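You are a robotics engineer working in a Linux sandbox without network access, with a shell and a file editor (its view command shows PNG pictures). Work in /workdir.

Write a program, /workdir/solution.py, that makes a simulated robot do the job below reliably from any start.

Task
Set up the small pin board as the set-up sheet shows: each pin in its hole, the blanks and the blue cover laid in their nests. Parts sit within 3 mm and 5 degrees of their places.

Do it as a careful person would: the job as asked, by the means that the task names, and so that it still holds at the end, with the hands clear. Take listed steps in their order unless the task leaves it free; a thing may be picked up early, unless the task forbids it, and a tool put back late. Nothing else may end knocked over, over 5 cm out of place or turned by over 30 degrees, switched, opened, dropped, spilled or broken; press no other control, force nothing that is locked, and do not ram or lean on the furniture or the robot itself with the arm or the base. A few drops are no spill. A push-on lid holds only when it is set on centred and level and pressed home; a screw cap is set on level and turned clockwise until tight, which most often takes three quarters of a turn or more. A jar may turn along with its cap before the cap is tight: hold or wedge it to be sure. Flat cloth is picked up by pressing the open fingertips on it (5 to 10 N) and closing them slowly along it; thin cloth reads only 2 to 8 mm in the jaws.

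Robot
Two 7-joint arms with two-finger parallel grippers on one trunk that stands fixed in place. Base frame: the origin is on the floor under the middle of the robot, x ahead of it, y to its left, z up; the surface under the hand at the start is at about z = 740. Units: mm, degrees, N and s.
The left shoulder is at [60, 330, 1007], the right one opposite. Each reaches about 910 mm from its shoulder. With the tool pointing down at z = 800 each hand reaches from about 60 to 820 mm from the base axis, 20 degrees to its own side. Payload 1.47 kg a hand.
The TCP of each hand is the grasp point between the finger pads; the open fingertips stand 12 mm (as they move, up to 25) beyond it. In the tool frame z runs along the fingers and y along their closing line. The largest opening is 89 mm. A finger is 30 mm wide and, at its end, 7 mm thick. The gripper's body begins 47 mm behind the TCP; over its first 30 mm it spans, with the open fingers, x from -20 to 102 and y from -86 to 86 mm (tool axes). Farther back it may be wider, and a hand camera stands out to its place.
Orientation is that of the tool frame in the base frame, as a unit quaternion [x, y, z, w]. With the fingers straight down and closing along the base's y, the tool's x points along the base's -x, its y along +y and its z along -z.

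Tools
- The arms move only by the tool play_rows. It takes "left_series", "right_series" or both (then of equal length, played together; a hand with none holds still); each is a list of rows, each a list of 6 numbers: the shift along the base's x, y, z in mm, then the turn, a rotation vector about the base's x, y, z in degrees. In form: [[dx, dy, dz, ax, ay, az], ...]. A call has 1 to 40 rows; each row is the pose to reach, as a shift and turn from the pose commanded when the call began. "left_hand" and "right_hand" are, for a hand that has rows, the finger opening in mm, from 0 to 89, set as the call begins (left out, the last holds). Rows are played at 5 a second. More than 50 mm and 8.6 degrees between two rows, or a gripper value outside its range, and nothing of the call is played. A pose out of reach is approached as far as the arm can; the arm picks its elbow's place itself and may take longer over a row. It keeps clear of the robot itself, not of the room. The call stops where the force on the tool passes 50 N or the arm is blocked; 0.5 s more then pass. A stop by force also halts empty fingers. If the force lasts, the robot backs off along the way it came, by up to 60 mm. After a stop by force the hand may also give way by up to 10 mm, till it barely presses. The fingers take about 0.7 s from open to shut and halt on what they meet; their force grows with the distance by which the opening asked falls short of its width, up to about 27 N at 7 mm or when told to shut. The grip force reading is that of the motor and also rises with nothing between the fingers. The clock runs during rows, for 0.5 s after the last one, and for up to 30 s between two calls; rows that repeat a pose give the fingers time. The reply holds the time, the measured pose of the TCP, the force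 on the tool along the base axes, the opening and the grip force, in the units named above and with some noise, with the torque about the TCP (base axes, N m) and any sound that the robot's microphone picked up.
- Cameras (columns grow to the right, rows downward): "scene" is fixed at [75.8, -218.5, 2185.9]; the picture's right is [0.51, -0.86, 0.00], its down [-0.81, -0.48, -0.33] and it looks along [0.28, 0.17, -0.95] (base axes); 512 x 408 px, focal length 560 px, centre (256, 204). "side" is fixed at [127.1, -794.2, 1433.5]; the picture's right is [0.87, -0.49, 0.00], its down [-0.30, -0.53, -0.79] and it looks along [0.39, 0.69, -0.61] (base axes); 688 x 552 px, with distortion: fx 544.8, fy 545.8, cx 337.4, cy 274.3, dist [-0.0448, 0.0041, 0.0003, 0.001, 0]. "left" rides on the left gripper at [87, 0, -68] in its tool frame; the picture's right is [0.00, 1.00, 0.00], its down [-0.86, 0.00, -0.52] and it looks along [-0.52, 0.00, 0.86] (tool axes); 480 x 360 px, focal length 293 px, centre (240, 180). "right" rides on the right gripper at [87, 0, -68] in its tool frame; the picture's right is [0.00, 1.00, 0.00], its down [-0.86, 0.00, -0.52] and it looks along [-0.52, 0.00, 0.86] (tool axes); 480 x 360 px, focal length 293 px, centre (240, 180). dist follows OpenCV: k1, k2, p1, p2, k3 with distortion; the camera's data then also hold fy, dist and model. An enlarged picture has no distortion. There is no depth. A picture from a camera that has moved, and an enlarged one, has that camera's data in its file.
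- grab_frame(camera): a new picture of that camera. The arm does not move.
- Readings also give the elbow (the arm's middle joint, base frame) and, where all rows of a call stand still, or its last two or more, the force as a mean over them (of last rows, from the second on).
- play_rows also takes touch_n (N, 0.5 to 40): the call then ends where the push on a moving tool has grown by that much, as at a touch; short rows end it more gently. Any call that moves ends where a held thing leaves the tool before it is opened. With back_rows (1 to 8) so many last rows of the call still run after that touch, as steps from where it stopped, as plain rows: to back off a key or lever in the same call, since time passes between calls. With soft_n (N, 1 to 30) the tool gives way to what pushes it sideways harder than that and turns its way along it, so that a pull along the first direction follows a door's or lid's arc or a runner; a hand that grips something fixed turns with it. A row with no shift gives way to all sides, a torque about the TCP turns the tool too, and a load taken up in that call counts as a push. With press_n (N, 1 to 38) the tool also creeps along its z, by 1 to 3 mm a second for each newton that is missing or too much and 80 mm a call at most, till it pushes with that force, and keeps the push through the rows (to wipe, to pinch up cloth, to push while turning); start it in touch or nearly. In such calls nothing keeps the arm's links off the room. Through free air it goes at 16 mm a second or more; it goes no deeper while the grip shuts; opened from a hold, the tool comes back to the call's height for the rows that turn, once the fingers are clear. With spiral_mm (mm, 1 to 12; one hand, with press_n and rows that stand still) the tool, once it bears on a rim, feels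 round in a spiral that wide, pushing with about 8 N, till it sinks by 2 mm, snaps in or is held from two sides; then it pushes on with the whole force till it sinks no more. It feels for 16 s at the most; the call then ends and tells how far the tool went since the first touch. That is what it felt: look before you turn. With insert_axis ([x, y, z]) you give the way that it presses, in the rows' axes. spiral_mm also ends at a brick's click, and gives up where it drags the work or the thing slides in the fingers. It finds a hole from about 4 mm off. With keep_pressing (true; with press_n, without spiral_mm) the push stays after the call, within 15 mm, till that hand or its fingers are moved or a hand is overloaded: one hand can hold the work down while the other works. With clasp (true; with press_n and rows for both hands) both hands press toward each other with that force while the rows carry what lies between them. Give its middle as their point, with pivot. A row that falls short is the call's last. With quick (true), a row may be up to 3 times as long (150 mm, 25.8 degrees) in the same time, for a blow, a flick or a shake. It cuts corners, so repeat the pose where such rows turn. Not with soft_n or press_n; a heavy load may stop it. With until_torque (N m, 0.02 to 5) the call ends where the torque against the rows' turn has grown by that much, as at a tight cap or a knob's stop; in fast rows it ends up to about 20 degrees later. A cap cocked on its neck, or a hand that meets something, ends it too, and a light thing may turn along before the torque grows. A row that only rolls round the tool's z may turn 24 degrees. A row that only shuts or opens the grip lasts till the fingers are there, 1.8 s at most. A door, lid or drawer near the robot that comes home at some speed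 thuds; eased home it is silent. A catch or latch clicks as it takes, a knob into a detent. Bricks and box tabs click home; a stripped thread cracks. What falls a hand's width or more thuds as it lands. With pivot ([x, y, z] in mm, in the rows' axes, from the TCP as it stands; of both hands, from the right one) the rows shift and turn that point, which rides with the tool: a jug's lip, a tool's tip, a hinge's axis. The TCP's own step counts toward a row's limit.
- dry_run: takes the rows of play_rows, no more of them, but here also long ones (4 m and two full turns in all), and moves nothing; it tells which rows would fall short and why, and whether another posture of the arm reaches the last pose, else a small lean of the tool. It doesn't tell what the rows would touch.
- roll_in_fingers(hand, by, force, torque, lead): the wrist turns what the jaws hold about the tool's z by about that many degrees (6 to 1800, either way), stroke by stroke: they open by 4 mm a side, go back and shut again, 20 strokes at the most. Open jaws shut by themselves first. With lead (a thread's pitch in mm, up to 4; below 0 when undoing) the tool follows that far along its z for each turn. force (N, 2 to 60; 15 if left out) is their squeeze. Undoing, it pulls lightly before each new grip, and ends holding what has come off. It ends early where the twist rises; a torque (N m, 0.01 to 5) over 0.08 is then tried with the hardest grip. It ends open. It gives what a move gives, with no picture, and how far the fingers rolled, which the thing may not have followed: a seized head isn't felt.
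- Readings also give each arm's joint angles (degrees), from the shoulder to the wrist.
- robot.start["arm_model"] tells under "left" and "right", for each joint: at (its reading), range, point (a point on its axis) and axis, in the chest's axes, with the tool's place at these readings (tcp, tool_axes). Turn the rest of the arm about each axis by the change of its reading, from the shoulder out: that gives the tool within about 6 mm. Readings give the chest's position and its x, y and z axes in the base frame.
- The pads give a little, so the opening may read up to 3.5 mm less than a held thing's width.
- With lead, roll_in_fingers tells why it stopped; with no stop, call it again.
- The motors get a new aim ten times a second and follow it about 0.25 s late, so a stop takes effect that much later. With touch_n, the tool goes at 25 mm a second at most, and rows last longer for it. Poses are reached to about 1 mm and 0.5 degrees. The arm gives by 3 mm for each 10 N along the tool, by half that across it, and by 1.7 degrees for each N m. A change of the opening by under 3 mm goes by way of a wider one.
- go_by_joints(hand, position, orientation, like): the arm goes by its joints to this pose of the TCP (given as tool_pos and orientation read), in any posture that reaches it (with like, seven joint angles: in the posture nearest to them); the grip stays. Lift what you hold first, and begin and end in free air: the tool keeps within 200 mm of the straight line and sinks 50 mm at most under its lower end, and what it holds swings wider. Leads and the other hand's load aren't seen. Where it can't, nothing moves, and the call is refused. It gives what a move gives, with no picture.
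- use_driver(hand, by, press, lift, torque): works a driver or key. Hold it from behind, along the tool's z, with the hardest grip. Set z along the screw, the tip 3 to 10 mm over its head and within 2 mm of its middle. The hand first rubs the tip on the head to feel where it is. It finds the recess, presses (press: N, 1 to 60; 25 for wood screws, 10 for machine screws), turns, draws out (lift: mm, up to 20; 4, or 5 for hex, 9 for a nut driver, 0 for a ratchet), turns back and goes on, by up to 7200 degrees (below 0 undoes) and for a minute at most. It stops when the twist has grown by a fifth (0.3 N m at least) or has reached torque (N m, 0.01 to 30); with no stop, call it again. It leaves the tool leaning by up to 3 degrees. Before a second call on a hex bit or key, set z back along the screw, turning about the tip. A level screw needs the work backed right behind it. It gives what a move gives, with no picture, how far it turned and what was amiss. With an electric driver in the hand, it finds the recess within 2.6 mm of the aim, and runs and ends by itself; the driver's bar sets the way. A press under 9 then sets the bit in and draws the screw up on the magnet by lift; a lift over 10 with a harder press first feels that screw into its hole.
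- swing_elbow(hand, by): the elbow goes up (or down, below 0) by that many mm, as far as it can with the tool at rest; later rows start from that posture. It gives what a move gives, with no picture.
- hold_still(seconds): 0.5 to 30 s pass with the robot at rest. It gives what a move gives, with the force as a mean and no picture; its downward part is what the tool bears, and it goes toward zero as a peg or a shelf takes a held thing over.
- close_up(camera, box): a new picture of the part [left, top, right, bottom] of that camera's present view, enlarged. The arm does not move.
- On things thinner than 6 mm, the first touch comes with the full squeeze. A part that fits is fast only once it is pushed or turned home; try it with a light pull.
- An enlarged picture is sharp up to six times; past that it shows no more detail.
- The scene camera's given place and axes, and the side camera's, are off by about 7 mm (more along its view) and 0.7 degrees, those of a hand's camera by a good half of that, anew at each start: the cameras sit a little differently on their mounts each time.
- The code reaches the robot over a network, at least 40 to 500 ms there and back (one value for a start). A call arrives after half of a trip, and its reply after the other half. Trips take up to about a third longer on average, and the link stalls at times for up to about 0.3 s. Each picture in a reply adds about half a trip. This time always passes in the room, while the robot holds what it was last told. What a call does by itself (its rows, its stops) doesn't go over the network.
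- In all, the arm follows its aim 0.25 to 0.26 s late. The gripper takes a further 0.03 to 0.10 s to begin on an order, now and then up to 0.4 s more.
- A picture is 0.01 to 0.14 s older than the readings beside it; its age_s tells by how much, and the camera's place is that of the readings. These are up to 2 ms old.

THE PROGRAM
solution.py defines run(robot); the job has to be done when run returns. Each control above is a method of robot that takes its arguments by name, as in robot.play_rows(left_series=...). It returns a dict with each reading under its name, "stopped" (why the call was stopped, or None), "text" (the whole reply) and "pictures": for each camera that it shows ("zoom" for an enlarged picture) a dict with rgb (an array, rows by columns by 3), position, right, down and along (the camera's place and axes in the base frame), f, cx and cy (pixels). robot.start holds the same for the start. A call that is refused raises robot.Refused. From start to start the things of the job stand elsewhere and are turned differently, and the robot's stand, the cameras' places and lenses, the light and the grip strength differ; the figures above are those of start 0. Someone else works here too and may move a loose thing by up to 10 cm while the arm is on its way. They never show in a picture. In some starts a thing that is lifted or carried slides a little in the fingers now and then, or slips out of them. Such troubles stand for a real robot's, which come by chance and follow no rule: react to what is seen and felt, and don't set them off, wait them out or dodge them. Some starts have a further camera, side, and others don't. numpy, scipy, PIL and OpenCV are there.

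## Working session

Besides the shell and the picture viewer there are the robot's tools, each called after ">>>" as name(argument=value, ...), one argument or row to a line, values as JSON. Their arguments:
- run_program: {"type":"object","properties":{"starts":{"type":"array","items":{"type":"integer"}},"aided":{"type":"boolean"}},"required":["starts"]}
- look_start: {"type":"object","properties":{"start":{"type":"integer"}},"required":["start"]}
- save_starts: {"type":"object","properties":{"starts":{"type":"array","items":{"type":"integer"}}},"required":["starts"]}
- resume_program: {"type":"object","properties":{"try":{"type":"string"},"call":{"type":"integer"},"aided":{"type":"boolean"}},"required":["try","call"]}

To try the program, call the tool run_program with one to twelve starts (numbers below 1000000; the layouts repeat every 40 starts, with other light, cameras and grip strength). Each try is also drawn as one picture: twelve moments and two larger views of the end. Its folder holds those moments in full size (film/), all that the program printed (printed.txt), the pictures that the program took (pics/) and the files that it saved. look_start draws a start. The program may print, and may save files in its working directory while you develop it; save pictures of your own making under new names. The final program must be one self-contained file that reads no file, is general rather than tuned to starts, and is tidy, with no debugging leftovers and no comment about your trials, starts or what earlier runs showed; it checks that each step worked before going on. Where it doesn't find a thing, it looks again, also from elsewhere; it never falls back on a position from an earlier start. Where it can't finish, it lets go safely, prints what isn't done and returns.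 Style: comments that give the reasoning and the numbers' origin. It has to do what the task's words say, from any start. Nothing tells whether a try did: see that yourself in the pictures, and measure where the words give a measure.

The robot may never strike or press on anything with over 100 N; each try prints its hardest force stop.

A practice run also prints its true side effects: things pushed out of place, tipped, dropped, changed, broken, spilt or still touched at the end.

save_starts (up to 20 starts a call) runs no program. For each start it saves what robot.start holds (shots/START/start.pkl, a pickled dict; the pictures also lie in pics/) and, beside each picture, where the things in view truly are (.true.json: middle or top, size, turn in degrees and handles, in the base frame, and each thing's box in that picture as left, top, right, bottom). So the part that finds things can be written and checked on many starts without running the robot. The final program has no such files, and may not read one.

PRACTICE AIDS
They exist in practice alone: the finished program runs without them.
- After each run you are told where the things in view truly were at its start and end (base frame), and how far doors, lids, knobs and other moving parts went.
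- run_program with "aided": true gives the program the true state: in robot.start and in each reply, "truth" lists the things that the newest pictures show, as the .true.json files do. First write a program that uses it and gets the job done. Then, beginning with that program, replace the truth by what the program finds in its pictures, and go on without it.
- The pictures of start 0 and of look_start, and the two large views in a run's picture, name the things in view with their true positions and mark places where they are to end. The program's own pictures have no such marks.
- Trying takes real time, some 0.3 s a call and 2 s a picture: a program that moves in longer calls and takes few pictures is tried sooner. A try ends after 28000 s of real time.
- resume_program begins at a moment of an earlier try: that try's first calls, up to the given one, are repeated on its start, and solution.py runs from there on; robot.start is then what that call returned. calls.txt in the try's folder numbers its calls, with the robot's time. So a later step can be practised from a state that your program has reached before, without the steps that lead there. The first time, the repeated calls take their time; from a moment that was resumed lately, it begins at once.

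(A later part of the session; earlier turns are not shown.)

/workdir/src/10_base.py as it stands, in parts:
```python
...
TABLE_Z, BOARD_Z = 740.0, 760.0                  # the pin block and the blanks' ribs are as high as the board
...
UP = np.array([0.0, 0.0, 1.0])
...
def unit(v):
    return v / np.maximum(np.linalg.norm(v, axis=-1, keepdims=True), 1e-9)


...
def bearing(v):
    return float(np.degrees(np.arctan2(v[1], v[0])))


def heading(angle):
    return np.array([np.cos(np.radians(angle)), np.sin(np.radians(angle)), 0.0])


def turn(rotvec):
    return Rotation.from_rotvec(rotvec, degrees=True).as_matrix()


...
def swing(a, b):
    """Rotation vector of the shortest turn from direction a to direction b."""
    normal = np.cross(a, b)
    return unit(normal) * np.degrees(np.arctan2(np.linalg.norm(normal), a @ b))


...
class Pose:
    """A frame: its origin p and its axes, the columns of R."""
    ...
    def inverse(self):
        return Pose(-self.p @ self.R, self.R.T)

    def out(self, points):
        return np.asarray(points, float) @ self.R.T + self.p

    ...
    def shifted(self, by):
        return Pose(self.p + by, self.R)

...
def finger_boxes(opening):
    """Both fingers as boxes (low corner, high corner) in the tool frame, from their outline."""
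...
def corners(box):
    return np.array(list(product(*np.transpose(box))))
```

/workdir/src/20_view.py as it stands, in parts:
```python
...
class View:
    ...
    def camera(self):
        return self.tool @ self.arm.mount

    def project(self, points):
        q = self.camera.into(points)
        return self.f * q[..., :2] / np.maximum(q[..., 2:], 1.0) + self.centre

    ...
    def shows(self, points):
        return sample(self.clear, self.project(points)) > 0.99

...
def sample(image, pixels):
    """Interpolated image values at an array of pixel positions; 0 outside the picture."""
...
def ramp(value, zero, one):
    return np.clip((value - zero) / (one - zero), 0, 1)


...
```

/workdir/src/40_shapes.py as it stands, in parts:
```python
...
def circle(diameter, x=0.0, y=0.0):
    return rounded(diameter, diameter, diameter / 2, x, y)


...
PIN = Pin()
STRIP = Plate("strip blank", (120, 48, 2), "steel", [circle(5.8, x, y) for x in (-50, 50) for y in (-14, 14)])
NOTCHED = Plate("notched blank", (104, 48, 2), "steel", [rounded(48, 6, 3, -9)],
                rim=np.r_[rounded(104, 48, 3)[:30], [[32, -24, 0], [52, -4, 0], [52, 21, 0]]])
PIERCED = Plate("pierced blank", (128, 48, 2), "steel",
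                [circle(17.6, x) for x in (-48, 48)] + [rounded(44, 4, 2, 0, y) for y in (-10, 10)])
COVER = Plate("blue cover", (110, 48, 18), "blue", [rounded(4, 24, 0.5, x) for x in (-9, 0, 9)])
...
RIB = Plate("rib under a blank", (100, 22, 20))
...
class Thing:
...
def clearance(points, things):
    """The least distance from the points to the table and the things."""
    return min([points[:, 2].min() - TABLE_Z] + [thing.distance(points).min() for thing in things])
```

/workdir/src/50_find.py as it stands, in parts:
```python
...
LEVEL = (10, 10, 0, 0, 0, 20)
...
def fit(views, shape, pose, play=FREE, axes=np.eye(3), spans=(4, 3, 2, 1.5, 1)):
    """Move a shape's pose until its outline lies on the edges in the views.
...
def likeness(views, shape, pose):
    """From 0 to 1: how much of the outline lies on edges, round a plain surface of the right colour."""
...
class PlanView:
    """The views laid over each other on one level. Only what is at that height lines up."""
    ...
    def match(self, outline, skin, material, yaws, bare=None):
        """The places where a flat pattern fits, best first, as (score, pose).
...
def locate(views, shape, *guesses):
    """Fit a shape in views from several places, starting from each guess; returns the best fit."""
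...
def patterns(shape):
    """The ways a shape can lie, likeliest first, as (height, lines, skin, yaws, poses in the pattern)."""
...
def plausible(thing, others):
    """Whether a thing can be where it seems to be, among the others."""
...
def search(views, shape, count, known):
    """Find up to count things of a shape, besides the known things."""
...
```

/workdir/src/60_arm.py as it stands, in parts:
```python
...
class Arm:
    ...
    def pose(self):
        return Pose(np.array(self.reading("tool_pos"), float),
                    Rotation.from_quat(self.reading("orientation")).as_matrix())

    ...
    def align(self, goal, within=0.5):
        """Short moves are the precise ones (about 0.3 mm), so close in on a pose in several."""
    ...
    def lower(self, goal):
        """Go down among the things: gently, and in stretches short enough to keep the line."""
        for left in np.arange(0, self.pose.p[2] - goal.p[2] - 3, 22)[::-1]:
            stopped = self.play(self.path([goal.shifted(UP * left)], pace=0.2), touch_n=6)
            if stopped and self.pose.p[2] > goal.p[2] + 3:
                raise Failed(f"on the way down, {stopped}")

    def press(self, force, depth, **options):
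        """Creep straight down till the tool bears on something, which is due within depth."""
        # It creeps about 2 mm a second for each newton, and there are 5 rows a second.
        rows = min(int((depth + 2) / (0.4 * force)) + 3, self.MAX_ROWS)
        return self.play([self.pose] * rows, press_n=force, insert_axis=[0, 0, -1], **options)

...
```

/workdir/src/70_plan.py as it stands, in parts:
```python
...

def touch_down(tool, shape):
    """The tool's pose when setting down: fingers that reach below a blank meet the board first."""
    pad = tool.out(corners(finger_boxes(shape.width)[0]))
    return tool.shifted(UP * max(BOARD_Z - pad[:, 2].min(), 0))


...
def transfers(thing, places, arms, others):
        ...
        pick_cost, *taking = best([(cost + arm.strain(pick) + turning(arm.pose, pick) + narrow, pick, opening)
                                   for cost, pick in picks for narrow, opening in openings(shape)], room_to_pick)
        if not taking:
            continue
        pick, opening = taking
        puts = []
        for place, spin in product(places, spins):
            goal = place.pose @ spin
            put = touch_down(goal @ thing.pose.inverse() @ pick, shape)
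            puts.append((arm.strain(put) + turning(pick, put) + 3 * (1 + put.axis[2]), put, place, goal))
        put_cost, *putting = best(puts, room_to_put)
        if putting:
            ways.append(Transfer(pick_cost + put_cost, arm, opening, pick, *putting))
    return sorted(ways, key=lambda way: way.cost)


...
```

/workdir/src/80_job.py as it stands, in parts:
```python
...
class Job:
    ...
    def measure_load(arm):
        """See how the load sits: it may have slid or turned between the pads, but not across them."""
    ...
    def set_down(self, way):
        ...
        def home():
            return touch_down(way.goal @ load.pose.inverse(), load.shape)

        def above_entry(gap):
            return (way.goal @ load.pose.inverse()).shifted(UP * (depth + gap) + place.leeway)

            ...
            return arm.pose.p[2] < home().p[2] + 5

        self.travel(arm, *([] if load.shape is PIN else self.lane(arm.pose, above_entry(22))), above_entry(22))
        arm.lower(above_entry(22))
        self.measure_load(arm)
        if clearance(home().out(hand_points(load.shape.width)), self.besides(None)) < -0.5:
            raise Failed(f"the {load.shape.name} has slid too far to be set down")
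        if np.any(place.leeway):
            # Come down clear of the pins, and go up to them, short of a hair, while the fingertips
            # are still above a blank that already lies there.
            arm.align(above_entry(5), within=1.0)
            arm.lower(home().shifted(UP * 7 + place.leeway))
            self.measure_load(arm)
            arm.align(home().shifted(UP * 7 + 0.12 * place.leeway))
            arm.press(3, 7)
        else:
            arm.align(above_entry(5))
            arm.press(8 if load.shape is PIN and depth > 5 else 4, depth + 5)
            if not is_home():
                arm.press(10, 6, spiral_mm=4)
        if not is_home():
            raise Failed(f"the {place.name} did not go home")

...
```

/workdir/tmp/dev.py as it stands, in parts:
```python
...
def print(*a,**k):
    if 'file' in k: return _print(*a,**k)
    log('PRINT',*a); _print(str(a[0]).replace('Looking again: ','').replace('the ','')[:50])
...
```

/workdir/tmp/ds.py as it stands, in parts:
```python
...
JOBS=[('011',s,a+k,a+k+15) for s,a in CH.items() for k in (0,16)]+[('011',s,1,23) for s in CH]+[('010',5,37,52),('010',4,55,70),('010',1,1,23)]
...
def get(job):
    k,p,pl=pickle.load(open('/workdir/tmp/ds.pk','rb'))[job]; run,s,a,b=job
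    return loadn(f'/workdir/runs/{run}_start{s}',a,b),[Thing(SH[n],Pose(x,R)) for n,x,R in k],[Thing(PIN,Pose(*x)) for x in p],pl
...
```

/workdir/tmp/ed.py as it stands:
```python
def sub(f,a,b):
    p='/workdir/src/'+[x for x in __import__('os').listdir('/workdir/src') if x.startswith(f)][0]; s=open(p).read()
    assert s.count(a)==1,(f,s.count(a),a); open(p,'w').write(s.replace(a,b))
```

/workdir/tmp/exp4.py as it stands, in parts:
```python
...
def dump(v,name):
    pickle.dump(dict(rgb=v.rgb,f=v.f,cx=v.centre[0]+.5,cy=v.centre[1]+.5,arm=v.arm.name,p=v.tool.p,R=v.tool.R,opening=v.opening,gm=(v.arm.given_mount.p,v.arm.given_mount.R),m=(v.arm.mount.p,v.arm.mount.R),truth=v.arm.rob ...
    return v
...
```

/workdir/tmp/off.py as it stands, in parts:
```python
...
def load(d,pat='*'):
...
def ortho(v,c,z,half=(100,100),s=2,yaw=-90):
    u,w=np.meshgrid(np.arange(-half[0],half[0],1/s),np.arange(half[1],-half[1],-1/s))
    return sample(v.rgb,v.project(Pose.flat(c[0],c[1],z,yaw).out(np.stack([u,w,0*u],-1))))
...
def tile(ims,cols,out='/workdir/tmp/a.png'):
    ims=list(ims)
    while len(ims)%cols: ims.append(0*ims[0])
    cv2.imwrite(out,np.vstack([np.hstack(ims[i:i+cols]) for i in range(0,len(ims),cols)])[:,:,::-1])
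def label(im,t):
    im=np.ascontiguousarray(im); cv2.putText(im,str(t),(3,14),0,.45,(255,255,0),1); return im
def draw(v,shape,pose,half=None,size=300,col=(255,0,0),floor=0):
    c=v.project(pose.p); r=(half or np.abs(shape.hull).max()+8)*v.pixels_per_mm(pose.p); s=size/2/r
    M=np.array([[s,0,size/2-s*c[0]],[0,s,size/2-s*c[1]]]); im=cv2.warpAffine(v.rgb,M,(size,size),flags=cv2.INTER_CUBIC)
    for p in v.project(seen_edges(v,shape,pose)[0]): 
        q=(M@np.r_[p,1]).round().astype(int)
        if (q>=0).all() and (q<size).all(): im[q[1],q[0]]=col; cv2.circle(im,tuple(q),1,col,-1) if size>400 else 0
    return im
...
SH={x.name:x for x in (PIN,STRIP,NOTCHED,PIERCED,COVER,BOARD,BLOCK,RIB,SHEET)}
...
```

```bash
cd /workdir && cat tmp/ed.py tmp/L.sh tmp/V.py tmp/off.py tmp/ds.py tmp/t15.py tmp/t16.py; ./build.sh; ls runs | head -80
```

```text
def sub(f,a,b):
    p='/workdir/src/'+[x for x in __import__('os').listdir('/workdir/src') if x.startswith(f)][0]; s=open(p).read()
    assert s.count(a)==1,(f,s.count(a),a); open(p,'w').write(s.replace(a,b))
#!/bin/bash
# L.sh run start from to [all]
if [ -n "$5" ]; then awk -v a=$3 -v b=$4 '$1>=a && $1<=b' /workdir/runs/$1_start$2/log.txt | sed -E 's/ J \[[^]]*\] el [0-9]+//; s/ +/ /g' | cut -c1-170
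else awk -v a=$3 -v b=$4 '$1>=a && $1<=b' /workdir/runs/$1_start$2/log.txt | grep -v -e '   \. ' -e 'FAIL in' | sed -E 's/ +/ /g'| cut -c1-170; fi
# V.py run start size cols n... : pictures with the fits made in them
exec(open('/workdir/tmp/off.py').read())
run,s,size,cols=sys.argv[1:5]; d=f'/workdir/runs/{run}_start{s}'; F=fits(d); ims=[]
for n in map(int,sys.argv[5:]):
    v=load(d,f'v{n:03d}')[f'v{n:03d}']; im=v.rgb.copy(); k=int(size)/480; im=cv2.resize(im,None,fx=k,fy=k,interpolation=cv2.INTER_CUBIC if k>1 else cv2.INTER_AREA)
    for m,kind,ts in F:
        if m==n and kind in('held','inspect'):
            for p in v.project(seen_edges(v,ts[0].shape,ts[0].pose)[0]):
                q=((p+.5)*k-.5).round().astype(int)
                if 0<=q[0]<im.shape[1] and 0<=q[1]<im.shape[0]: im[q[1],q[0]]=(255,0,0)
    ims.append(label(im,n))
tile(ims,int(cols))
import glob,pickle,os,time,sys,numpy as np,cv2
for f in sorted(glob.glob('/workdir/src/*.py')): exec(compile(open(f).read(),f,'exec'))
np.set_printoptions(suppress=True,precision=2,linewidth=200)
class FakeArm: pass
def load(d,pat='*'):
    arms={}; V={}
    fs=sorted(glob.glob(d+'/'+pat+'.pkl'))
    for f in fs:
        p=pickle.load(open(f,'rb'))
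        if not isinstance(p,dict) or 'arm' not in p: continue
        if 'png' in p: p['rgb']=cv2.imdecode(p['png'],1)
        a=arms.setdefault(p['arm'],FakeArm()); a.name=p['arm']; a.pose=Pose(p['p'],p['R']); a.opening=p['opening']; a.given_mount=Pose(*p['gm'])
        if not hasattr(a,'mount') or not np.allclose(p['m'][0],p['gm'][0]): a.mount=Pose(*p['m'])
        a.cast=p.get('cast',np.ones(3))
        v=View(p,a); v.truth=p.get('truth'); v.name=os.path.basename(f)[:-4]; V[v.name]=v
    return V
def ortho(v,c,z,half=(100,100),s=2,yaw=-90):
    u,w=np.meshgrid(np.arange(-half[0],half[0],1/s),np.arange(half[1],-half[1],-1/s))
    return sample(v.rgb,v.project(Pose.flat(c[0],c[1],z,yaw).out(np.stack([u,w,0*u],-1))))
def best_view(V,c):
    return min((v for v in V if sample(v.clear,v.project(np.array(c)+corners([(-30,-30,0),(30,30,0)]))).min()>.9),key=lambda v:np.linalg.norm((v.camera.p-c)[:2])/(v.camera.p-c)[2],default=V[0])
def tile(ims,cols,out='/workdir/tmp/a.png'):
    ims=list(ims)
    while len(ims)%cols: ims.append(0*ims[0])
    cv2.imwrite(out,np.vstack([np.hstack(ims[i:i+cols]) for i in range(0,len(ims),cols)])[:,:,::-1])
def label(im,t):
    im=np.ascontiguousarray(im); cv2.putText(im,str(t),(3,14),0,.45,(255,255,0),1); return im
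def draw(v,shape,pose,half=None,size=300,col=(255,0,0),floor=0):
    c=v.project(pose.p); r=(half or np.abs(shape.hull).max()+8)*v.pixels_per_mm(pose.p); s=size/2/r
    M=np.array([[s,0,size/2-s*c[0]],[0,s,size/2-s*c[1]]]); im=cv2.warpAffine(v.rgb,M,(size,size),flags=cv2.INTER_CUBIC)
    for p in v.project(seen_edges(v,shape,pose)[0]): 
        q=(M@np.r_[p,1]).round().astype(int)
        if (q>=0).all() and (q<size).all(): im[q[1],q[0]]=col; cv2.circle(im,tuple(q),1,col,-1) if size>400 else 0
    return im
def loadcal(s):
    V=load(f'/workdir/runs/008_start{s}'); S=[V[f'v{i:02d}'] for i in range(17)]
    for v in S: v.arm.mount=v.arm.given_mount
    b=calibrate(S,find_board(S[4]) or find_board(S[2]))
    for a in {v.arm for v in S}: a.cast=colour_cast([v for v in S if v.arm is a],b)
    return V,S,b
DS=(0,4,9,17,23,24,26,36)
SH={x.name:x for x in (PIN,STRIP,NOTCHED,PIERCED,COVER,BOARD,BLOCK,RIB,SHEET)}
def fake_arms():
    out=[]
    for n,sd in (('left',1),('right',-1)):
        a=Arm.__new__(Arm); a.name=n; a.side=sd; a.shoulder=np.array([60,330.*sd,1007]); a.readings={n+'_tool_pos':[400,400*sd,1000],n+'_orientation':[1,0,0,0]}; out.append(a)
    return out
def fits(d):
    out=[]
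    with open(d+'/fits.pk','rb') as f:
        while True:
            try: n,k,ts=pickle.load(f)
            except EOFError: return out
            out.append((n,k,[Thing(SH[a],Pose(p,R),m) for a,p,R,m in ts]))
def loadn(d,a,b):
    fs=[f'{d}/v{i:03d}.pkl' for i in range(a,b+1)]; last={}
    for f in sorted(glob.glob(d+'/v*.pkl'))[::-1]:
        p=pickle.load(open(f,'rb')); last.setdefault(p['arm'],p)
        if len(last)==2: break
    out=[]
    for f in fs:
        p=pickle.load(open(f,'rb')); p['rgb']=cv2.imdecode(p['png'],1); a=FakeArm(); a.name=p['arm']; a.pose=Pose(p['p'],p['R']); a.opening=p['opening']
        a.mount=Pose(*last[a.name]['m']); a.cast=last[a.name]['cast']; v=View(p,a); v.truth=p['truth']; out.append(v)
    return out
def mosaic(views,z=762,x=(850,170),y=(560,-640),s=2.):
    xs,ys=np.meshgrid(np.arange(*x,-s),np.arange(*y,-s),indexing='ij'); P=np.stack([xs,ys,0*xs+z],-1)
    acc=np.zeros(P.shape,np.uint8); w=np.full(xs.shape,9.)
    for v in views:
        c=v.camera.p; r=np.hypot(xs-c[0],ys-c[1])/(c[2]-z); m=v.shows(P)&(r<w); acc[m]=sample(v.rgb,v.project(P))[m]; w[m]=r[m]
    return acc
CH={47:48,50:47,51:76,53:47,54:47,56:47,59:51,60:47}
# dataset of surveys with true pin poses: JOBS, get(job)->(views, fixtures+plates known, true pins)
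import os; os.environ['OMP_NUM_THREADS']='1'
exec(open('/workdir/tmp/off.py').read()); cv2.setNumThreads(1)
from multiprocessing import Pool
JOBS=[('011',s,a+k,a+k+15) for s,a in CH.items() for k in (0,16)]+[('011',s,1,23) for s in CH]+[('010',5,37,52),('010',4,55,70),('010',1,1,23)]
def build(job):
    run,s,a,b=job; d=f'/workdir/runs/{run}_start{s}'; S=loadn(d,a,b); F=[f for f in fits(d) if f[1]=='scene']
    known=[t for t in F[1][2] if t.shape in (BOARD,BLOCK,SHEET,RIB)]
    T={}
    for v in S:
        for t in v.truth:
            if all(np.linalg.norm(np.subtract(t['centre'],c))>1.8 for c in T): T[tuple(t['centre'])]=t
    pins=[];plates=[]
    for c,t in T.items():
        c=np.array(c,float)
        if 'pin' in t['name']:
            tl=np.radians(t['tilt']); g=[pin_pose(c,np.sin(tl)*heading(y)+np.cos(tl)*UP) for y in (range(0,360,15) if t['tilt']>8 else [0])]
            g=[fit(S,PIN,x,(.3,.3,0,0,0,20)) for x in g]; p=max(g,key=lambda x:likeness(S,PIN,x)-.1*max(np.linalg.norm(x.p-c)-1,0)); pins.append(Thing(PIN,Pose(c,p.R)))
        elif 'blank' in t['name']: plates.append(t)
    return job,([(t.shape.name,t.pose.p,t.pose.R) for t in known],[(t.pose.p,t.pose.R) for t in pins],plates)
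def get(job):
    k,p,pl=pickle.load(open('/workdir/tmp/ds.pk','rb'))[job]; run,s,a,b=job
    return loadn(f'/workdir/runs/{run}_start{s}',a,b),[Thing(SH[n],Pose(x,R)) for n,x,R in k],[Thing(PIN,Pose(*x)) for x in p],pl
def rebuild():
    old=pickle.load(open('/workdir/tmp/ds.pk','rb')) if os.path.exists('/workdir/tmp/ds.pk') else {}
    with Pool(2) as p: old.update(p.map(build,[j for j in JOBS if j not in old],1))
    pickle.dump(old,open('/workdir/tmp/ds.pk','wb')); print([len(v[1]) for v in old.values()])
exec(open('/workdir/tmp/ds.py').read())
def one(job):
    S,known,pins,pl=get(job); o=[]; rec=[]; t0=time.time()
    if job[2]==1: known=[k for k in known if k.shape is not RIB]
    for sh,n in ((PIERCED,1),(STRIP,2),(NOTCHED,2),(COVER,1)):
        r=search(S,sh,n,known); known+=r
        for t in r:
            e=min([np.linalg.norm(t.pose.p-t.pose.axis-x['centre']) for x in pl if x['name']==sh.name]+[99*(sh is not COVER)])
            if t.merit<.7 or e>2: o.append(f'{sh.name[:3]} {t.merit:.2f}/{e:.0f}'); rec.append((sh.name,t.pose.p,t.pose.R,t.merit,e))
        if len(r)<n and not (sh is STRIP and len(r)==1 and job[2]>1 and job[0]=='011'): o.append(f'NO {sh.name[:3]}')
    r=search(S,PIN,12,known); E=[min(np.linalg.norm(t.pose.p-x.pose.p)+10*(t.pose.axis@x.pose.axis<0) for x in pins) for t in r]
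    for t,e in zip(r,E):
        if t.merit<.58 or e>2: o.append(f'{t.merit:.2f}/{e:.0f}t{t.pose.tilt:.0f}'); rec.append(('pin',t.pose.p,t.pose.R,t.merit,e))
    for x in pins:
        if min(np.linalg.norm(t.pose.p-x.pose.p) for t in r)>8: o.append(f'MISS{x.pose.p.astype(int)}t{x.pose.tilt:.0f}'); rec.append(('pin',x.pose.p,x.pose.R,0,0))
    print(job[1:3],f'{time.time()-t0:.0f}s',' | '.join(o),flush=True); return job,rec
J=[JOBS[int(i)] for i in sys.argv[1:]] or JOBS[:16:2]+JOBS[16:]
with Pool(2) as p: pickle.dump(p.map(one,J,1),open('/workdir/tmp/t15.pk','wb'))
exec(open('/workdir/tmp/ds.py').read())
import cProfile,pstats
R=pickle.load(open('/workdir/tmp/t15.pk','rb'))
pr=cProfile.Profile(); pr.enable()
for job,rec in R:
    miss=[Pose(p,M) for n,p,M,m,e in rec if m==0 and Pose(p,M).tilt>45]
    if not miss: continue
    S,known,pins,pl=get(job)
    for x in miss:
        z,lines,skin,yaws,poses=patterns(PIN)[4 if x.p[2]>760 else 3]
        m=[(sc,p) for sc,p in islice(PlanView(S,z).match(lines,skin,0,yaws),300) if clearance(p.p[None],known)>6.5]
        i=next((i for i,(sc,p) in enumerate(m) if np.linalg.norm((p.p-x.p)[:2])<12),None)
        print(job[1],x.p,round(x.yaw),'true like',round(likeness(S,PIN,x),2),'rank',i,end=' ')
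        if i is not None:
            t=locate(S,PIN,*[m[i][1]@q for q in poses]); print(round(m[i][0],2),m[i][1].p-x.p,t.pose.p-x.p,round(t.pose.tilt),round(t.pose.yaw),round(t.merit,2),plausible(t,known),[tuple(p.p[:2].astype(int).tolist()) for sc,p in m[:min(i,6)]])
pr.disable(); pstats.Stats(pr).sort_stats('tottime').print_stats(7)
002_start1
004_start0
005_start0
006_start0
007_start0
008_start0
008_start17
008_start23
008_start24
008_start26
008_start36
008_start4
008_start9
009_start0
009_start2
009_start26
009_start4
010_start1
010_start3
010_start4
010_start5
010_start6
011_start47
011_start50
011_start51
011_start53
011_start54
011_start56
011_start59
011_start60
```

```bash
cd /workdir && cat > tmp/e1.py <<'EOF'
exec(open('/workdir/tmp/ed.py').read())
sub('70','''def touch_down(tool, shape):
    """The tool's pose when setting down: fingers that reach below a blank meet the board first."""
    pad = tool.out(corners(finger_boxes(shape.width)[0]))
    return tool.shifted(UP * max(BOARD_Z - pad[:, 2].min(), 0))
''','''def touch_down(tool, place):
    """The tool's pose when letting go. Fingers that reach below a blank stop 1.5 mm short of what
    it is to lie on: resting on another blank, they would drag that along as they open."""
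    pad = tool.out(corners(finger_boxes(place.shape.width)[0]))
    floor = max(place.pose.out(place.shape.hull)[:, 2].min(), BOARD_Z)
    return tool.shifted(UP * max(floor + 1.5 - pad[:, 2].min(), 0))
''')
sub('70','touch_down(goal @ thing.pose.inverse() @ pick, shape)','touch_down(goal @ thing.pose.inverse() @ pick, place)')
sub('80','touch_down(way.goal @ load.pose.inverse(), load.shape)','touch_down(way.goal @ load.pose.inverse(), place)')
sub('80','''            # Come down clear of the pins, and go up to them, short of a hair, while the fingertips
            # are still above a blank that already lies there.
            arm.align(above_entry(5), within=1.0)
            arm.lower(home().shifted(UP * 7 + place.leeway))
            self.measure_load(arm)
            arm.align(home().shifted(UP * 7 + 0.12 * place.leeway))
            arm.press(3, 7)
''','''            # Come down clear of the pins, then go up to them, short of a hair.
            arm.align(above_entry(5), within=1.0)
            arm.lower(home().shifted(UP * 5 + place.leeway))
            self.measure_load(arm)
            arm.align(home().shifted(UP * 3 + 0.12 * place.leeway))
            if load.shape is COVER:
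                arm.press(3, 3)
            else:
                arm.align(home().shifted(0.12 * place.leeway))
''')
EOF
python3 tmp/e1.py; cat > tmp/t17.py <<'EOF'
exec(open('/workdir/tmp/ds.py').read())
ims=[]
for job in JOBS[:16:2]+JOBS[16:]:
    S,known,pins,pl=get(job)
    for x in pins:
        if x.pose.tilt>45 and (x.pose.p[2]>755 or len(ims)%9==0):
            V=sorted([v for v in S if v.shows(x.hull).all()],key=lambda v:np.linalg.norm((v.camera.p-x.pose.p)[:2]))
            if len(V)<2: continue
            print(job,x.pose.p,round(x.pose.tilt),len(V))
            for v in (V[0],V[len(V)//2],V[-1]): ims.append(label(draw(v,PIN,x.pose,half=48,size=160),f'{job[1]} {x.pose.p[2]:.0f}'))
tile(ims[:54],9)
EOF
python3 tmp/t17.py
```

```text
('011', 47, 48, 63) [465. -87. 768.] 90 4
('011', 47, 48, 63) [353. 149. 767.] 97 5
('011', 51, 76, 91) [399. -53. 768.] 90 4
('011', 53, 47, 62) [529.  72. 748.] 90 4
('011', 53, 47, 62) [484. -37. 768.] 90 5
('011', 56, 47, 62) [455. -83. 768.] 90 4
('011', 56, 47, 62) [316.  13. 748.] 90 5
('011', 59, 51, 66) [ 522. -165.  768.] 90 4
('011', 59, 51, 66) [ 442. -164.  768.] 90 3
('011', 59, 51, 66) [462. 156. 748.] 90 4
('011', 59, 51, 66) [571. -34. 768.] 90 3
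('011', 59, 51, 66) [ 586. -229.  768.] 90 4
('011', 60, 47, 62) [380. 282. 748.] 90 5
('011', 60, 47, 62) [494. -61. 769.] 91 4
('011', 60, 47, 62) [ 570. -138.  768.] 90 4
('011', 60, 47, 62) [ 471. -203.  768.] 90 4
('011', 47, 1, 23) [359. 145. 767.] 80 6
('011', 59, 1, 23) [479. 140. 768.] 90 9
('011', 60, 1, 23) [380. 282. 748.] 90 4
('010', 5, 37, 52) [461. -47. 768.] 90 3
('010', 1, 1, 23) [336. 171. 767.] 84 5
```

View /workdir/tmp/a.png

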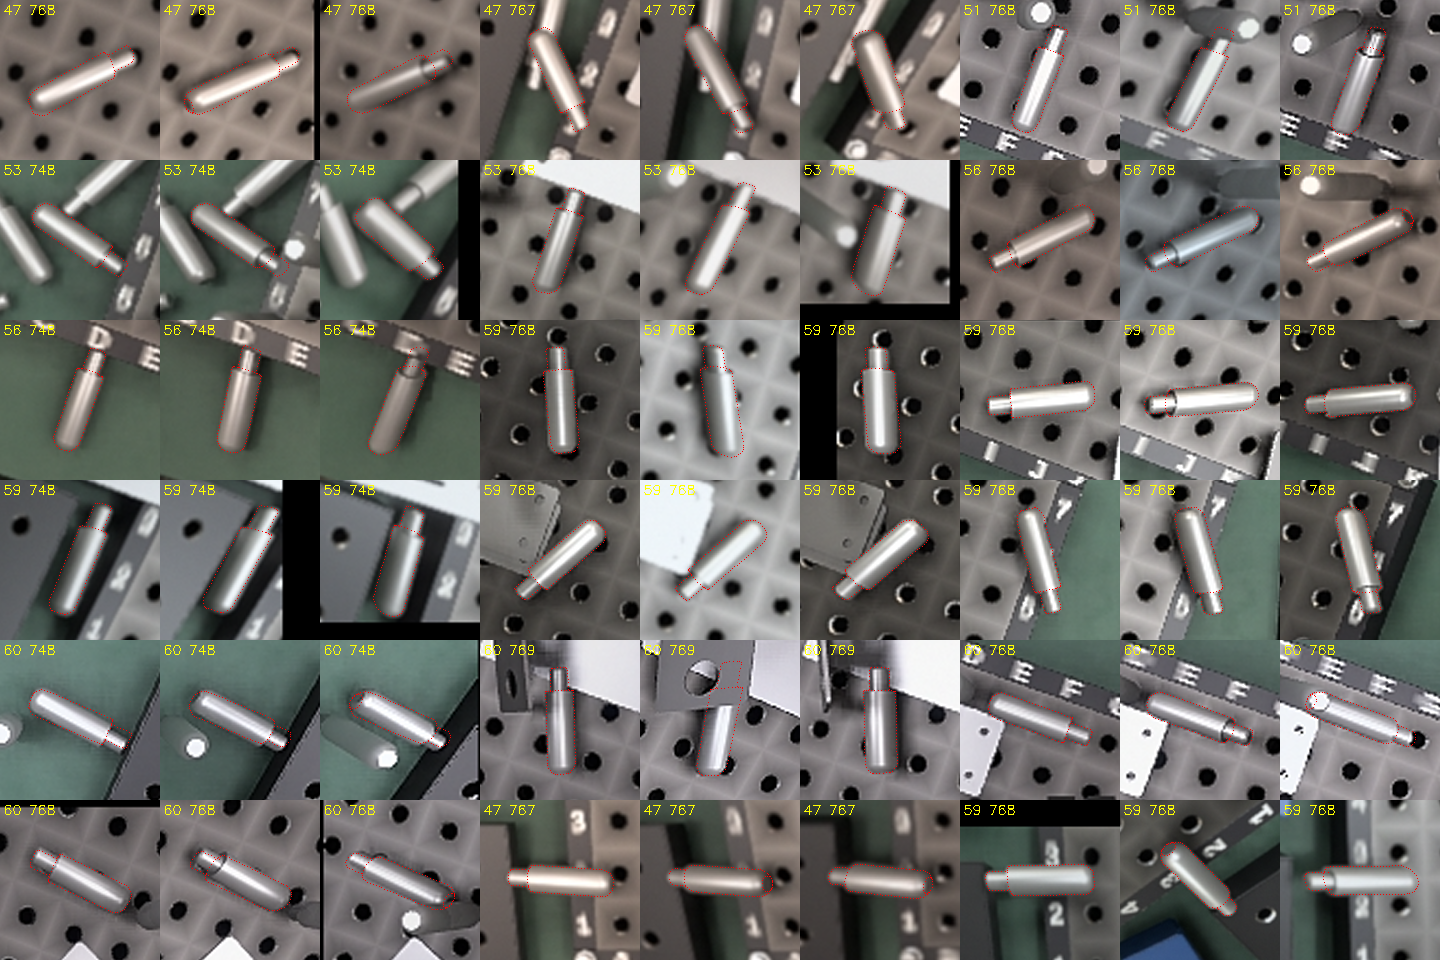

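```bash
cd /workdir && grep -h -A6 "laid on" runs/0{09,10}_start*/log.txt | grep -e inspect -e MOVE | head; grep -h "inspect.*pin.*tilt [6-9][0-9] yaw" runs/0{09,10,11}_start*/log.txt | cut -c1-150; cat > tmp/t18.py <<'EOF'
exec(open('/workdir/tmp/ds.py').read())
def one(job):
    S,known,pins,pl=get(job)
    if job[2]==1: known=[k for k in known if k.shape is not RIB]
    for sh,n in ((PIERCED,1),(STRIP,2),(NOTCHED,2),(COVER,1)):
        known+=[t for t in search(S,sh,n,known) if t.merit>.58]
    known+=[p for p in pins if p.pose.tilt<8]
    C=[]
    for k in (3,4,5):
        z,lines,skin,yaws,poses=patterns(PIN)[k]
        C+=[(k,sc,p.p,p.R) for sc,p in islice(((sc,p) for sc,p in PlanView(S,z).match(lines,skin,0,yaws) if clearance(p.p[None],known)>6.5),10)]
    return job,([(t.shape.name,t.pose.p,t.pose.R) for t in known],C)
with Pool(2) as p: pickle.dump(dict(p.map(one,JOBS[:16:2]+[JOBS[16],JOBS[19],JOBS[22]]+JOBS[24:],1)),open('/workdir/tmp/t18.pk','wb'))
EOF
time python3 tmp/t18.py
```

```text
813 MOVE pin [501.2 136.  768. ] tilt 90 yaw -1 m 0.53 -> pin laid on the board left cost 7.6 op 34.0 tilts 0 0 camz 0.0
826 FAIL in inspect the pin is not where it was
506 MOVE pin [409.6  24.4 748. ] tilt 90 yaw 94 m 0.81 -> pin laid on the board left cost 11.5 op 22.0 tilts 15 15 camz 0.3
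512  inspect v 52 pin [409.9  24.2 748. ] tilt 90 yaw 94 m 0.73 moved [ 0.3 -0.3  0. ] err [0.9 0.2 0. ] tilt 90/90
541 MOVE pin [ 347.6 -173.8  768. ] tilt 90 yaw -180 m 0.73 -> pin laid on the board left cost 5.7 op 34.0 tilts 15 15 camz 0.3
578  inspect v 55 pin [ 345.4 -173.8  768. ] tilt 90 yaw -180 m 0.58 moved [-2.2 -0.   0. ] err [-2.6  0.2  0. ] tilt 90/90
600 MOVE pin [ 345.3 -173.6  768. ] tilt 90 yaw 180 m 0.68 -> pin laid on the board left cost 5.7 op 34.0 tilts 0 0 camz 0.0
639  inspect v 58 pin [ 344.3 -173.4  768. ] tilt 90 yaw 180 m 0.62 moved [-0.9  0.1  0. ] err [-0.7  0.6  0. ] tilt 90/90
668 MOVE pin [ 347.6 -173.6  768. ] tilt 90 yaw 179 m 0.70 -> pin laid on the board left cost 5.8 op 34.0 tilts 15 15 camz 0.3
707  inspect v 61 pin [ 346.6 -173.5  768. ] tilt 90 yaw 179 m 0.63 moved [-1.   0.1  0. ] err [-0.4  0.5  0. ] tilt 90/90
392  inspect v 39 pin [394.  146.1 767.1] tilt 83 yaw -86 m 0.92 moved [-0.   0.8 -1. ] err [0.  0.1 0.1] tilt 83/84
624  inspect v 51 pin [317.1 397.4 748. ] tilt 90 yaw 90 m 0.80 moved [ 1.  -0.2  0. ] err [0.1 0.4 0. ] tilt 90/90
1423  inspect v 150 pin [354.2  23.3 768. ] tilt 90 yaw 90 m 0.44 moved [-2.2 -2.8  0. ] err [-88.8   9.3 -10. ] tilt 90/0
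462  inspect v 50 pin [403.   23.7 748. ] tilt 90 yaw 94 m 0.82 moved [0.3 0.1 0. ] err [-0.  -0.3  0. ] tilt 90/90
475  inspect v 51 pin [409.6  24.4 748. ] tilt 90 yaw 94 m 0.81 moved [-0.3  0.1  0. ] err [0.6 0.4 0. ] tilt 90/90
512  inspect v 52 pin [409.9  24.2 748. ] tilt 90 yaw 94 m 0.73 moved [ 0.3 -0.3  0. ] err [0.9 0.2 0. ] tilt 90/90
541  inspect v 54 pin [ 347.6 -173.8  768. ] tilt 90 yaw -180 m 0.73 moved [ 3.2 -0.5  0. ] err [-0.4  0.2  0. ] tilt 90/90
578  inspect v 55 pin [ 345.4 -173.8  768. ] tilt 90 yaw -180 m 0.58 moved [-2.2 -0.   0. ] err [-2.6  0.2  0. ] tilt 90/90
600  inspect v 57 pin [ 345.3 -173.6  768. ] tilt 90 yaw 180 m 0.68 moved [ 0.9 -0.3  0. ] err [0.3 0.4 0. ] tilt 90/90
639  inspect v 58 pin [ 344.3 -173.4  768. ] tilt 90 yaw 180 m 0.62 moved [-0.9  0.1  0. ] err [-0.7  0.6  0. ] tilt 90/90
668  inspect v 60 pin [ 347.6 -173.6  768. ] tilt 90 yaw 179 m 0.70 moved [ 3.2 -0.4  0. ] err [0.6 0.4 0. ] tilt 90/90
707  inspect v 61 pin [ 346.6 -173.5  768. ] tilt 90 yaw 179 m 0.63 moved [-1.   0.1  0. ] err [-0.4  0.5  0. ] tilt 90/90
734  inspect v 63 pin [ 345.4 -172.5  768. ] tilt 90 yaw 180 m 0.68 moved [1.  0.7 0. ] err [-0.6  0.5  0. ] tilt 90/90
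743  inspect v 64 pin [ 345.9 -172.9  768. ] tilt 90 yaw 180 m 0.67 moved [ 0.5 -0.4  0. ] err [-0.1  0.1  0. ] tilt 90/90
471  inspect v 56 pin [335.7 170.7 767.1] tilt 82 yaw 97 m 0.87 moved [-0.2 -0.8 -0.5] err [-0.3 -0.3  0.1] tilt 82/84
534  inspect v 71 pin [448.5 251.5 748. ] tilt 90 yaw -82 m 0.80 moved [-0.2 -0.7  0. ] err [-0.5 -0.5  0. ] tilt 90/90
562  inspect v 73 pin [425.7 -82.2 768. ] tilt 90 yaw -90 m 0.47 moved [ 0.5 -1.5  0. ] err [-0.3 -2.2  0. ] tilt 90/90
568  inspect v 74 pin [425.7 -79.8 768. ] tilt 90 yaw -90 m 0.68 moved [0.  2.4 0. ] err [-0.3  0.2  0. ] tilt 90/90
real	5m26.424s
user	10m9.039s
sys	0m1.582s
```

```bash
cd /workdir && cat > tmp/t19.py <<'EOF'
exec(open('/workdir/tmp/ds.py').read())
D=pickle.load(open('/workdir/tmp/t18.pk','rb'))
def settle(views,shape,pose):
    along=bearing(pose.R@shape.long_axis)
    starts=[pose]+[pose.shifted(4*heading(along+a)) for a in range(0,360,90)]+[Pose(pose.p,turn(UP*a)@pose.R) for a in (6,-6)]
    P=[fit(views,shape,s,LEVEL,spans=(2.5,2,1.5,1)) for s in starts]
    return max((Thing(shape,p,likeness(views,shape,p)) for p in P),key=lambda t:t.merit)
def one(job):
    S,_,pins,pl=get(job); k,C=D[job]; known=[Thing(SH[n],Pose(x,R)) for n,x,R in k]; P=patterns(PIN); out=[]
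    ly=[x for x in pins if x.pose.tilt>8]
    for k,sc,p,R in C:
        if k==5: continue
        place=Pose(p,R); g=[place@q for q in P[k][4]]
        V=[v for v in S if v.shows(g[0].out(PIN.skin)).any()]
        a=locate(S,PIN,*g); b=max((settle(V,PIN,x) for x in g[:2]),key=lambda t:t.merit)
        for nm,t in (('free',a),('level',b)):
            x=min(ly,key=lambda x:np.linalg.norm(x.pose.p-t.pose.p),default=None)
            e=np.linalg.norm(x.pose.p-t.pose.p) if x else 999
            out.append((job[1:3],k,nm,sc,t.merit,e,np.linalg.norm(swing(x.pose.axis,t.pose.axis)) if x else 0,plausible(t,known),x.pose.p if x else 0,t.pose.p))
    return out
with Pool(2) as p: O=sum(p.map(one,list(D),1),[])
for o in O:
    if o[5]<7 and abs(o[8][2]-(768 if o[1]==4 else 748))<5: print(o[0],o[2],o[8],'sc %.2f like %.2f err %.1f ang %.0f'%o[3:7],o[7])
F=sorted([o for o in O if o[5]>25 and o[7]],key=lambda o:-o[3]*o[4])[:12]
for o in F: print('false',o[0],o[2],o[9],'sc %.2f like %.2f'%o[3:5])
EOF
time python3 tmp/t19.py
```

```text
(47, 48) free [636. -24. 748.] sc 0.74 like 0.64 err 0.6 ang 3 True
(47, 48) level [636. -24. 748.] sc 0.74 like 0.64 err 0.5 ang 3 True
(47, 48) free [371. 166. 748.] sc 0.44 like 0.35 err 0.5 ang 0 True
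(47, 48) level [371. 166. 748.] sc 0.44 like 0.36 err 0.4 ang 4 True
(47, 48) free [465. -87. 768.] sc 0.68 like 0.42 err 4.6 ang 11 False
(47, 48) level [465. -87. 768.] sc 0.68 like 0.43 err 4.4 ang 7 True
(47, 48) free [353. 149. 767.] sc 0.61 like 0.52 err 1.0 ang 4 True
(47, 48) level [353. 149. 767.] sc 0.61 like 0.49 err 1.0 ang 7 False
(50, 47) free [683.  36. 748.] sc 0.67 like 0.58 err 1.6 ang 0 True
(50, 47) level [683.  36. 748.] sc 0.67 like 0.57 err 1.3 ang 1 True
(51, 76) free [315.  81. 748.] sc 0.65 like 0.58 err 0.8 ang 0 True
(51, 76) level [315.  81. 748.] sc 0.65 like 0.58 err 0.4 ang 0 True
(51, 76) free [399. -53. 768.] sc 0.68 like 0.41 err 1.2 ang 2 True
(51, 76) level [399. -53. 768.] sc 0.68 like 0.41 err 1.0 ang 2 True
(53, 47) free [570.  71. 748.] sc 0.79 like 0.63 err 0.6 ang 0 True
(53, 47) level [570.  71. 748.] sc 0.79 like 0.63 err 0.6 ang 0 True
(53, 47) free [518. 108. 748.] sc 0.67 like 0.67 err 0.4 ang 5 True
(53, 47) level [518. 108. 748.] sc 0.67 like 0.67 err 0.7 ang 2 True
(53, 47) free [463. 126. 748.] sc 0.67 like 0.52 err 2.5 ang 173 False
(53, 47) level [463. 126. 748.] sc 0.67 like 0.60 err 1.0 ang 4 True
(53, 47) free [529.  72. 748.] sc 0.65 like 0.64 err 0.2 ang 1 True
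(53, 47) level [529.  72. 748.] sc 0.65 like 0.63 err 0.3 ang 0 True
(53, 47) free [484. -37. 768.] sc 0.63 like 0.44 err 1.4 ang 2 True
(53, 47) level [484. -37. 768.] sc 0.63 like 0.44 err 1.5 ang 1 True
(54, 47) free [366. -48. 748.] sc 0.66 like 0.59 err 0.4 ang 0 True
(54, 47) level [366. -48. 748.] sc 0.66 like 0.58 err 1.1 ang 0 True
(56, 47) free [316.  13. 748.] sc 0.67 like 0.55 err 1.7 ang 0 True
(56, 47) level [316.  13. 748.] sc 0.67 like 0.57 err 1.4 ang 1 True
(56, 47) free [455. -83. 768.] sc 0.65 like 0.37 err 2.7 ang 170 False
(56, 47) level [455. -83. 768.] sc 0.65 like 0.39 err 0.4 ang 0 True
(59, 51) free [462. 156. 748.] sc 0.76 like 0.55 err 0.5 ang 0 True
(59, 51) level [462. 156. 748.] sc 0.76 like 0.55 err 0.4 ang 0 True
(59, 51) free [571. -34. 768.] sc 0.71 like 0.57 err 0.5 ang 6 True
(59, 51) level [571. -34. 768.] sc 0.71 like 0.55 err 0.6 ang 3 True
(59, 51) free [ 442. -164.  768.] sc 0.65 like 0.51 err 3.4 ang 3 False
(59, 51) level [ 442. -164.  768.] sc 0.65 like 0.51 err 0.1 ang 0 True
(59, 51) free [ 522. -165.  768.] sc 0.63 like 0.55 err 1.2 ang 8 True
(59, 51) level [ 522. -165.  768.] sc 0.63 like 0.50 err 0.3 ang 4 True
(59, 51) free [ 586. -229.  768.] sc 0.60 like 0.51 err 0.9 ang 9 True
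(59, 51) level [ 586. -229.  768.] sc 0.60 like 0.61 err 0.7 ang 1 True
(60, 47) free [380. 282. 748.] sc 0.77 like 0.62 err 1.0 ang 5 True
(60, 47) level [380. 282. 748.] sc 0.77 like 0.63 err 0.7 ang 6 True
(60, 47) free [ 570. -138.  768.] sc 0.65 like 0.45 err 0.6 ang 0 True
(60, 47) level [ 570. -138.  768.] sc 0.65 like 0.43 err 3.4 ang 1 True
(60, 47) free [ 471. -203.  768.] sc 0.63 like 0.38 err 0.3 ang 4 True
(60, 47) level [ 471. -203.  768.] sc 0.63 like 0.40 err 5.2 ang 8 True
(60, 47) free [494. -61. 769.] sc 0.57 like 0.35 err 2.1 ang 4 True
(60, 47) level [494. -61. 769.] sc 0.57 like 0.34 err 1.1 ang 1 True
(47, 1) free [359. 145. 767.] sc 0.65 like 0.49 err 1.8 ang 7 True
(47, 1) level [359. 145. 767.] sc 0.65 like 0.51 err 1.5 ang 11 True
(53, 1) free [522.  72. 748.] sc 0.72 like 0.53 err 0.4 ang 0 True
(53, 1) level [522.  72. 748.] sc 0.72 like 0.54 err 0.8 ang 0 True
(59, 1) free [479. 140. 768.] sc 0.71 like 0.68 err 0.3 ang 0 True
(59, 1) level [479. 140. 768.] sc 0.71 like 0.68 err 0.3 ang 0 True
(5, 37) free [461. -47. 768.] sc 0.76 like 0.39 err 3.6 ang 6 False
(5, 37) level [461. -47. 768.] sc 0.76 like 0.43 err 2.4 ang 6 True
(1, 1) free [336. 171. 767.] sc 0.71 like 0.64 err 0.7 ang 2 True
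(1, 1) level [336. 171. 767.] sc 0.71 like 0.69 err 1.4 ang 7 True
false (47, 1) level [515.02 263.81 768.  ] sc 0.46 like 0.51
false (47, 1) level [514.99 286.48 768.  ] sc 0.48 like 0.47
false (47, 1) level [515.   281.14 768.  ] sc 0.47 like 0.48
false (47, 1) level [547.13 265.83 768.  ] sc 0.45 like 0.49
false (4, 55) level [608.29 167.61 768.  ] sc 0.45 like 0.48
false (47, 1) level [547.15 277.2  768.  ] sc 0.45 like 0.47
false (4, 55) level [ 606.93 -457.6   768.  ] sc 0.57 like 0.37
false (53, 1) level [ 639.49 -353.    768.  ] sc 0.41 like 0.50
false (59, 1) level [642.22 278.94 768.  ] sc 0.45 like 0.45
false (53, 1) level [614.07 151.87 768.  ] sc 0.44 like 0.47
false (54, 47) level [572.33 152.26 768.  ] sc 0.44 like 0.46
false (60, 47) free [ 645.71 -394.36  767.56] sc 0.45 like 0.45
real	1m21.568s
user	2m33.088s
sys	0m0.577s
```

```bash
cd /workdir && python3 - <<'EOF'
import re
s=open('tmp/t19.py').read()
s=s.replace("def one(job):",'''def gleam(views,pose):
    o=[]
    for view in views:
        skin=pose.out(PIN.skin); skin=skin[view.shows(skin)]
        if len(skin)<3: continue
        side=unit(np.cross(pose.axis,pose.p-view.camera.p))
        g=sample(view.colours,view.project(skin+np.array([-7.3,-2.5,0,2.5,7.3])[:,None,None]*side))[...,0]
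        o+=list(ramp((g[1:4].max(0)+5)/(g[[0,4]].max(0)+5),1.03,1.25))
    return np.mean(o) if o else 0
def one(job):''').replace("t.pose.p))\n    return out","t.pose.p,gleam(S,t.pose)))\n    return out").replace("%o[3:7],o[7])","%o[3:7],o[7],'g %.2f'%o[10])").replace("%o[3:5])","%o[3:5],'g %.2f'%o[10])").replace("if o[5]<7 and","if o[2]=='level' and o[5]<7 and").replace("-o[3]*o[4])","-o[3]*o[4]*o[10]**.5)")
open('tmp/t19.py','w').write(s)
EOF
time python3 tmp/t19.py
```

```text
(47, 48) level [636. -24. 748.] sc 0.74 like 0.64 err 0.5 ang 3 True g 1.00
(47, 48) level [371. 166. 748.] sc 0.44 like 0.36 err 0.4 ang 4 True g 0.76
(47, 48) level [465. -87. 768.] sc 0.68 like 0.43 err 4.4 ang 7 True g 0.67
(47, 48) level [353. 149. 767.] sc 0.61 like 0.49 err 1.0 ang 7 False g 0.98
(50, 47) level [683.  36. 748.] sc 0.67 like 0.57 err 1.3 ang 1 True g 1.00
(51, 76) level [315.  81. 748.] sc 0.65 like 0.58 err 0.4 ang 0 True g 0.99
(51, 76) level [399. -53. 768.] sc 0.68 like 0.41 err 1.0 ang 2 True g 1.00
(53, 47) level [570.  71. 748.] sc 0.79 like 0.63 err 0.6 ang 0 True g 1.00
(53, 47) level [518. 108. 748.] sc 0.67 like 0.67 err 0.7 ang 2 True g 1.00
(53, 47) level [463. 126. 748.] sc 0.67 like 0.60 err 1.0 ang 4 True g 1.00
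(53, 47) level [529.  72. 748.] sc 0.65 like 0.63 err 0.3 ang 0 True g 1.00
(53, 47) level [484. -37. 768.] sc 0.63 like 0.44 err 1.5 ang 1 True g 1.00
(54, 47) level [366. -48. 748.] sc 0.66 like 0.58 err 1.1 ang 0 True g 1.00
(56, 47) level [316.  13. 748.] sc 0.67 like 0.57 err 1.4 ang 1 True g 0.99
(56, 47) level [455. -83. 768.] sc 0.65 like 0.39 err 0.4 ang 0 True g 1.00
(59, 51) level [462. 156. 748.] sc 0.76 like 0.55 err 0.4 ang 0 True g 0.92
(59, 51) level [571. -34. 768.] sc 0.71 like 0.55 err 0.6 ang 3 True g 1.00
(59, 51) level [ 442. -164.  768.] sc 0.65 like 0.51 err 0.1 ang 0 True g 1.00
(59, 51) level [ 522. -165.  768.] sc 0.63 like 0.50 err 0.3 ang 4 True g 0.99
(59, 51) level [ 586. -229.  768.] sc 0.60 like 0.61 err 0.7 ang 1 True g 1.00
(60, 47) level [380. 282. 748.] sc 0.77 like 0.63 err 0.7 ang 6 True g 1.00
(60, 47) level [ 570. -138.  768.] sc 0.65 like 0.43 err 3.4 ang 1 True g 0.78
(60, 47) level [ 471. -203.  768.] sc 0.63 like 0.40 err 5.2 ang 8 True g 0.61
(60, 47) level [494. -61. 769.] sc 0.57 like 0.34 err 1.1 ang 1 True g 0.90
(47, 1) level [359. 145. 767.] sc 0.65 like 0.51 err 1.5 ang 11 True g 1.00
(53, 1) level [522.  72. 748.] sc 0.72 like 0.54 err 0.8 ang 0 True g 0.99
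(59, 1) level [479. 140. 768.] sc 0.71 like 0.68 err 0.3 ang 0 True g 1.00
(5, 37) level [461. -47. 768.] sc 0.76 like 0.43 err 2.4 ang 6 True g 0.69
(1, 1) level [336. 171. 767.] sc 0.71 like 0.69 err 1.4 ang 7 True g 1.00
false (47, 1) level [515.02 263.81 768.  ] sc 0.46 like 0.51 g 0.82
false (47, 1) level [547.13 265.83 768.  ] sc 0.45 like 0.49 g 0.82
false (59, 1) level [642.22 278.94 768.  ] sc 0.45 like 0.45 g 0.95
false (4, 55) level [608.29 167.61 768.  ] sc 0.45 like 0.48 g 0.84
false (47, 1) level [547.15 277.2  768.  ] sc 0.45 like 0.47 g 0.83
false (53, 47) free [ 639.27 -253.05  766.91] sc 0.45 like 0.43 g 0.92
false (53, 1) level [ 639.49 -353.    768.  ] sc 0.41 like 0.50 g 0.77
false (4, 55) free [576.25 148.78 768.  ] sc 0.46 like 0.43 g 0.84
false (4, 55) level [576.77 150.98 768.  ] sc 0.46 like 0.44 g 0.80
false (60, 47) free [ 645.71 -394.36  767.56] sc 0.45 like 0.45 g 0.78
false (59, 1) level [609.88 289.54 768.  ] sc 0.44 like 0.46 g 0.79
false (4, 55) level [ 744.29 -529.36  748.  ] sc 0.52 like 0.36 g 0.87
real	1m27.396s
user	2m43.611s
sys	0m0.382s
```

```bash
cd /workdir && cat > tmp/t20.py <<'EOF'
exec(open('/workdir/tmp/ds.py').read())
ims=[]
for key,p in [((47,1),(515,264,768)),((47,1),(547,266,768)),((59,1),(642,279,768)),((4,55),(608,168,768)),((53,47),(639,-253,767)),((53,1),(639,-353,768)),((60,47),(646,-394,768)),((4,55),(744,-529,748))]:
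    job=[j for j in JOBS if j[1:3]==key][0]; S=get(job)[0]; p=np.array(p,float)
    v=min([v for v in S if v.shows(p[None])[0]],key=lambda v:np.linalg.norm((v.camera.p-p)[:2]))
    im=np.ascontiguousarray(ortho(v,p,p[2],(70,70),1.7)); cv2.circle(im,(119,119),4,(255,0,0)); ims.append(label(im,key))
tile(ims,4)
EOF
python3 tmp/t20.py
```

```text
(no output)
```

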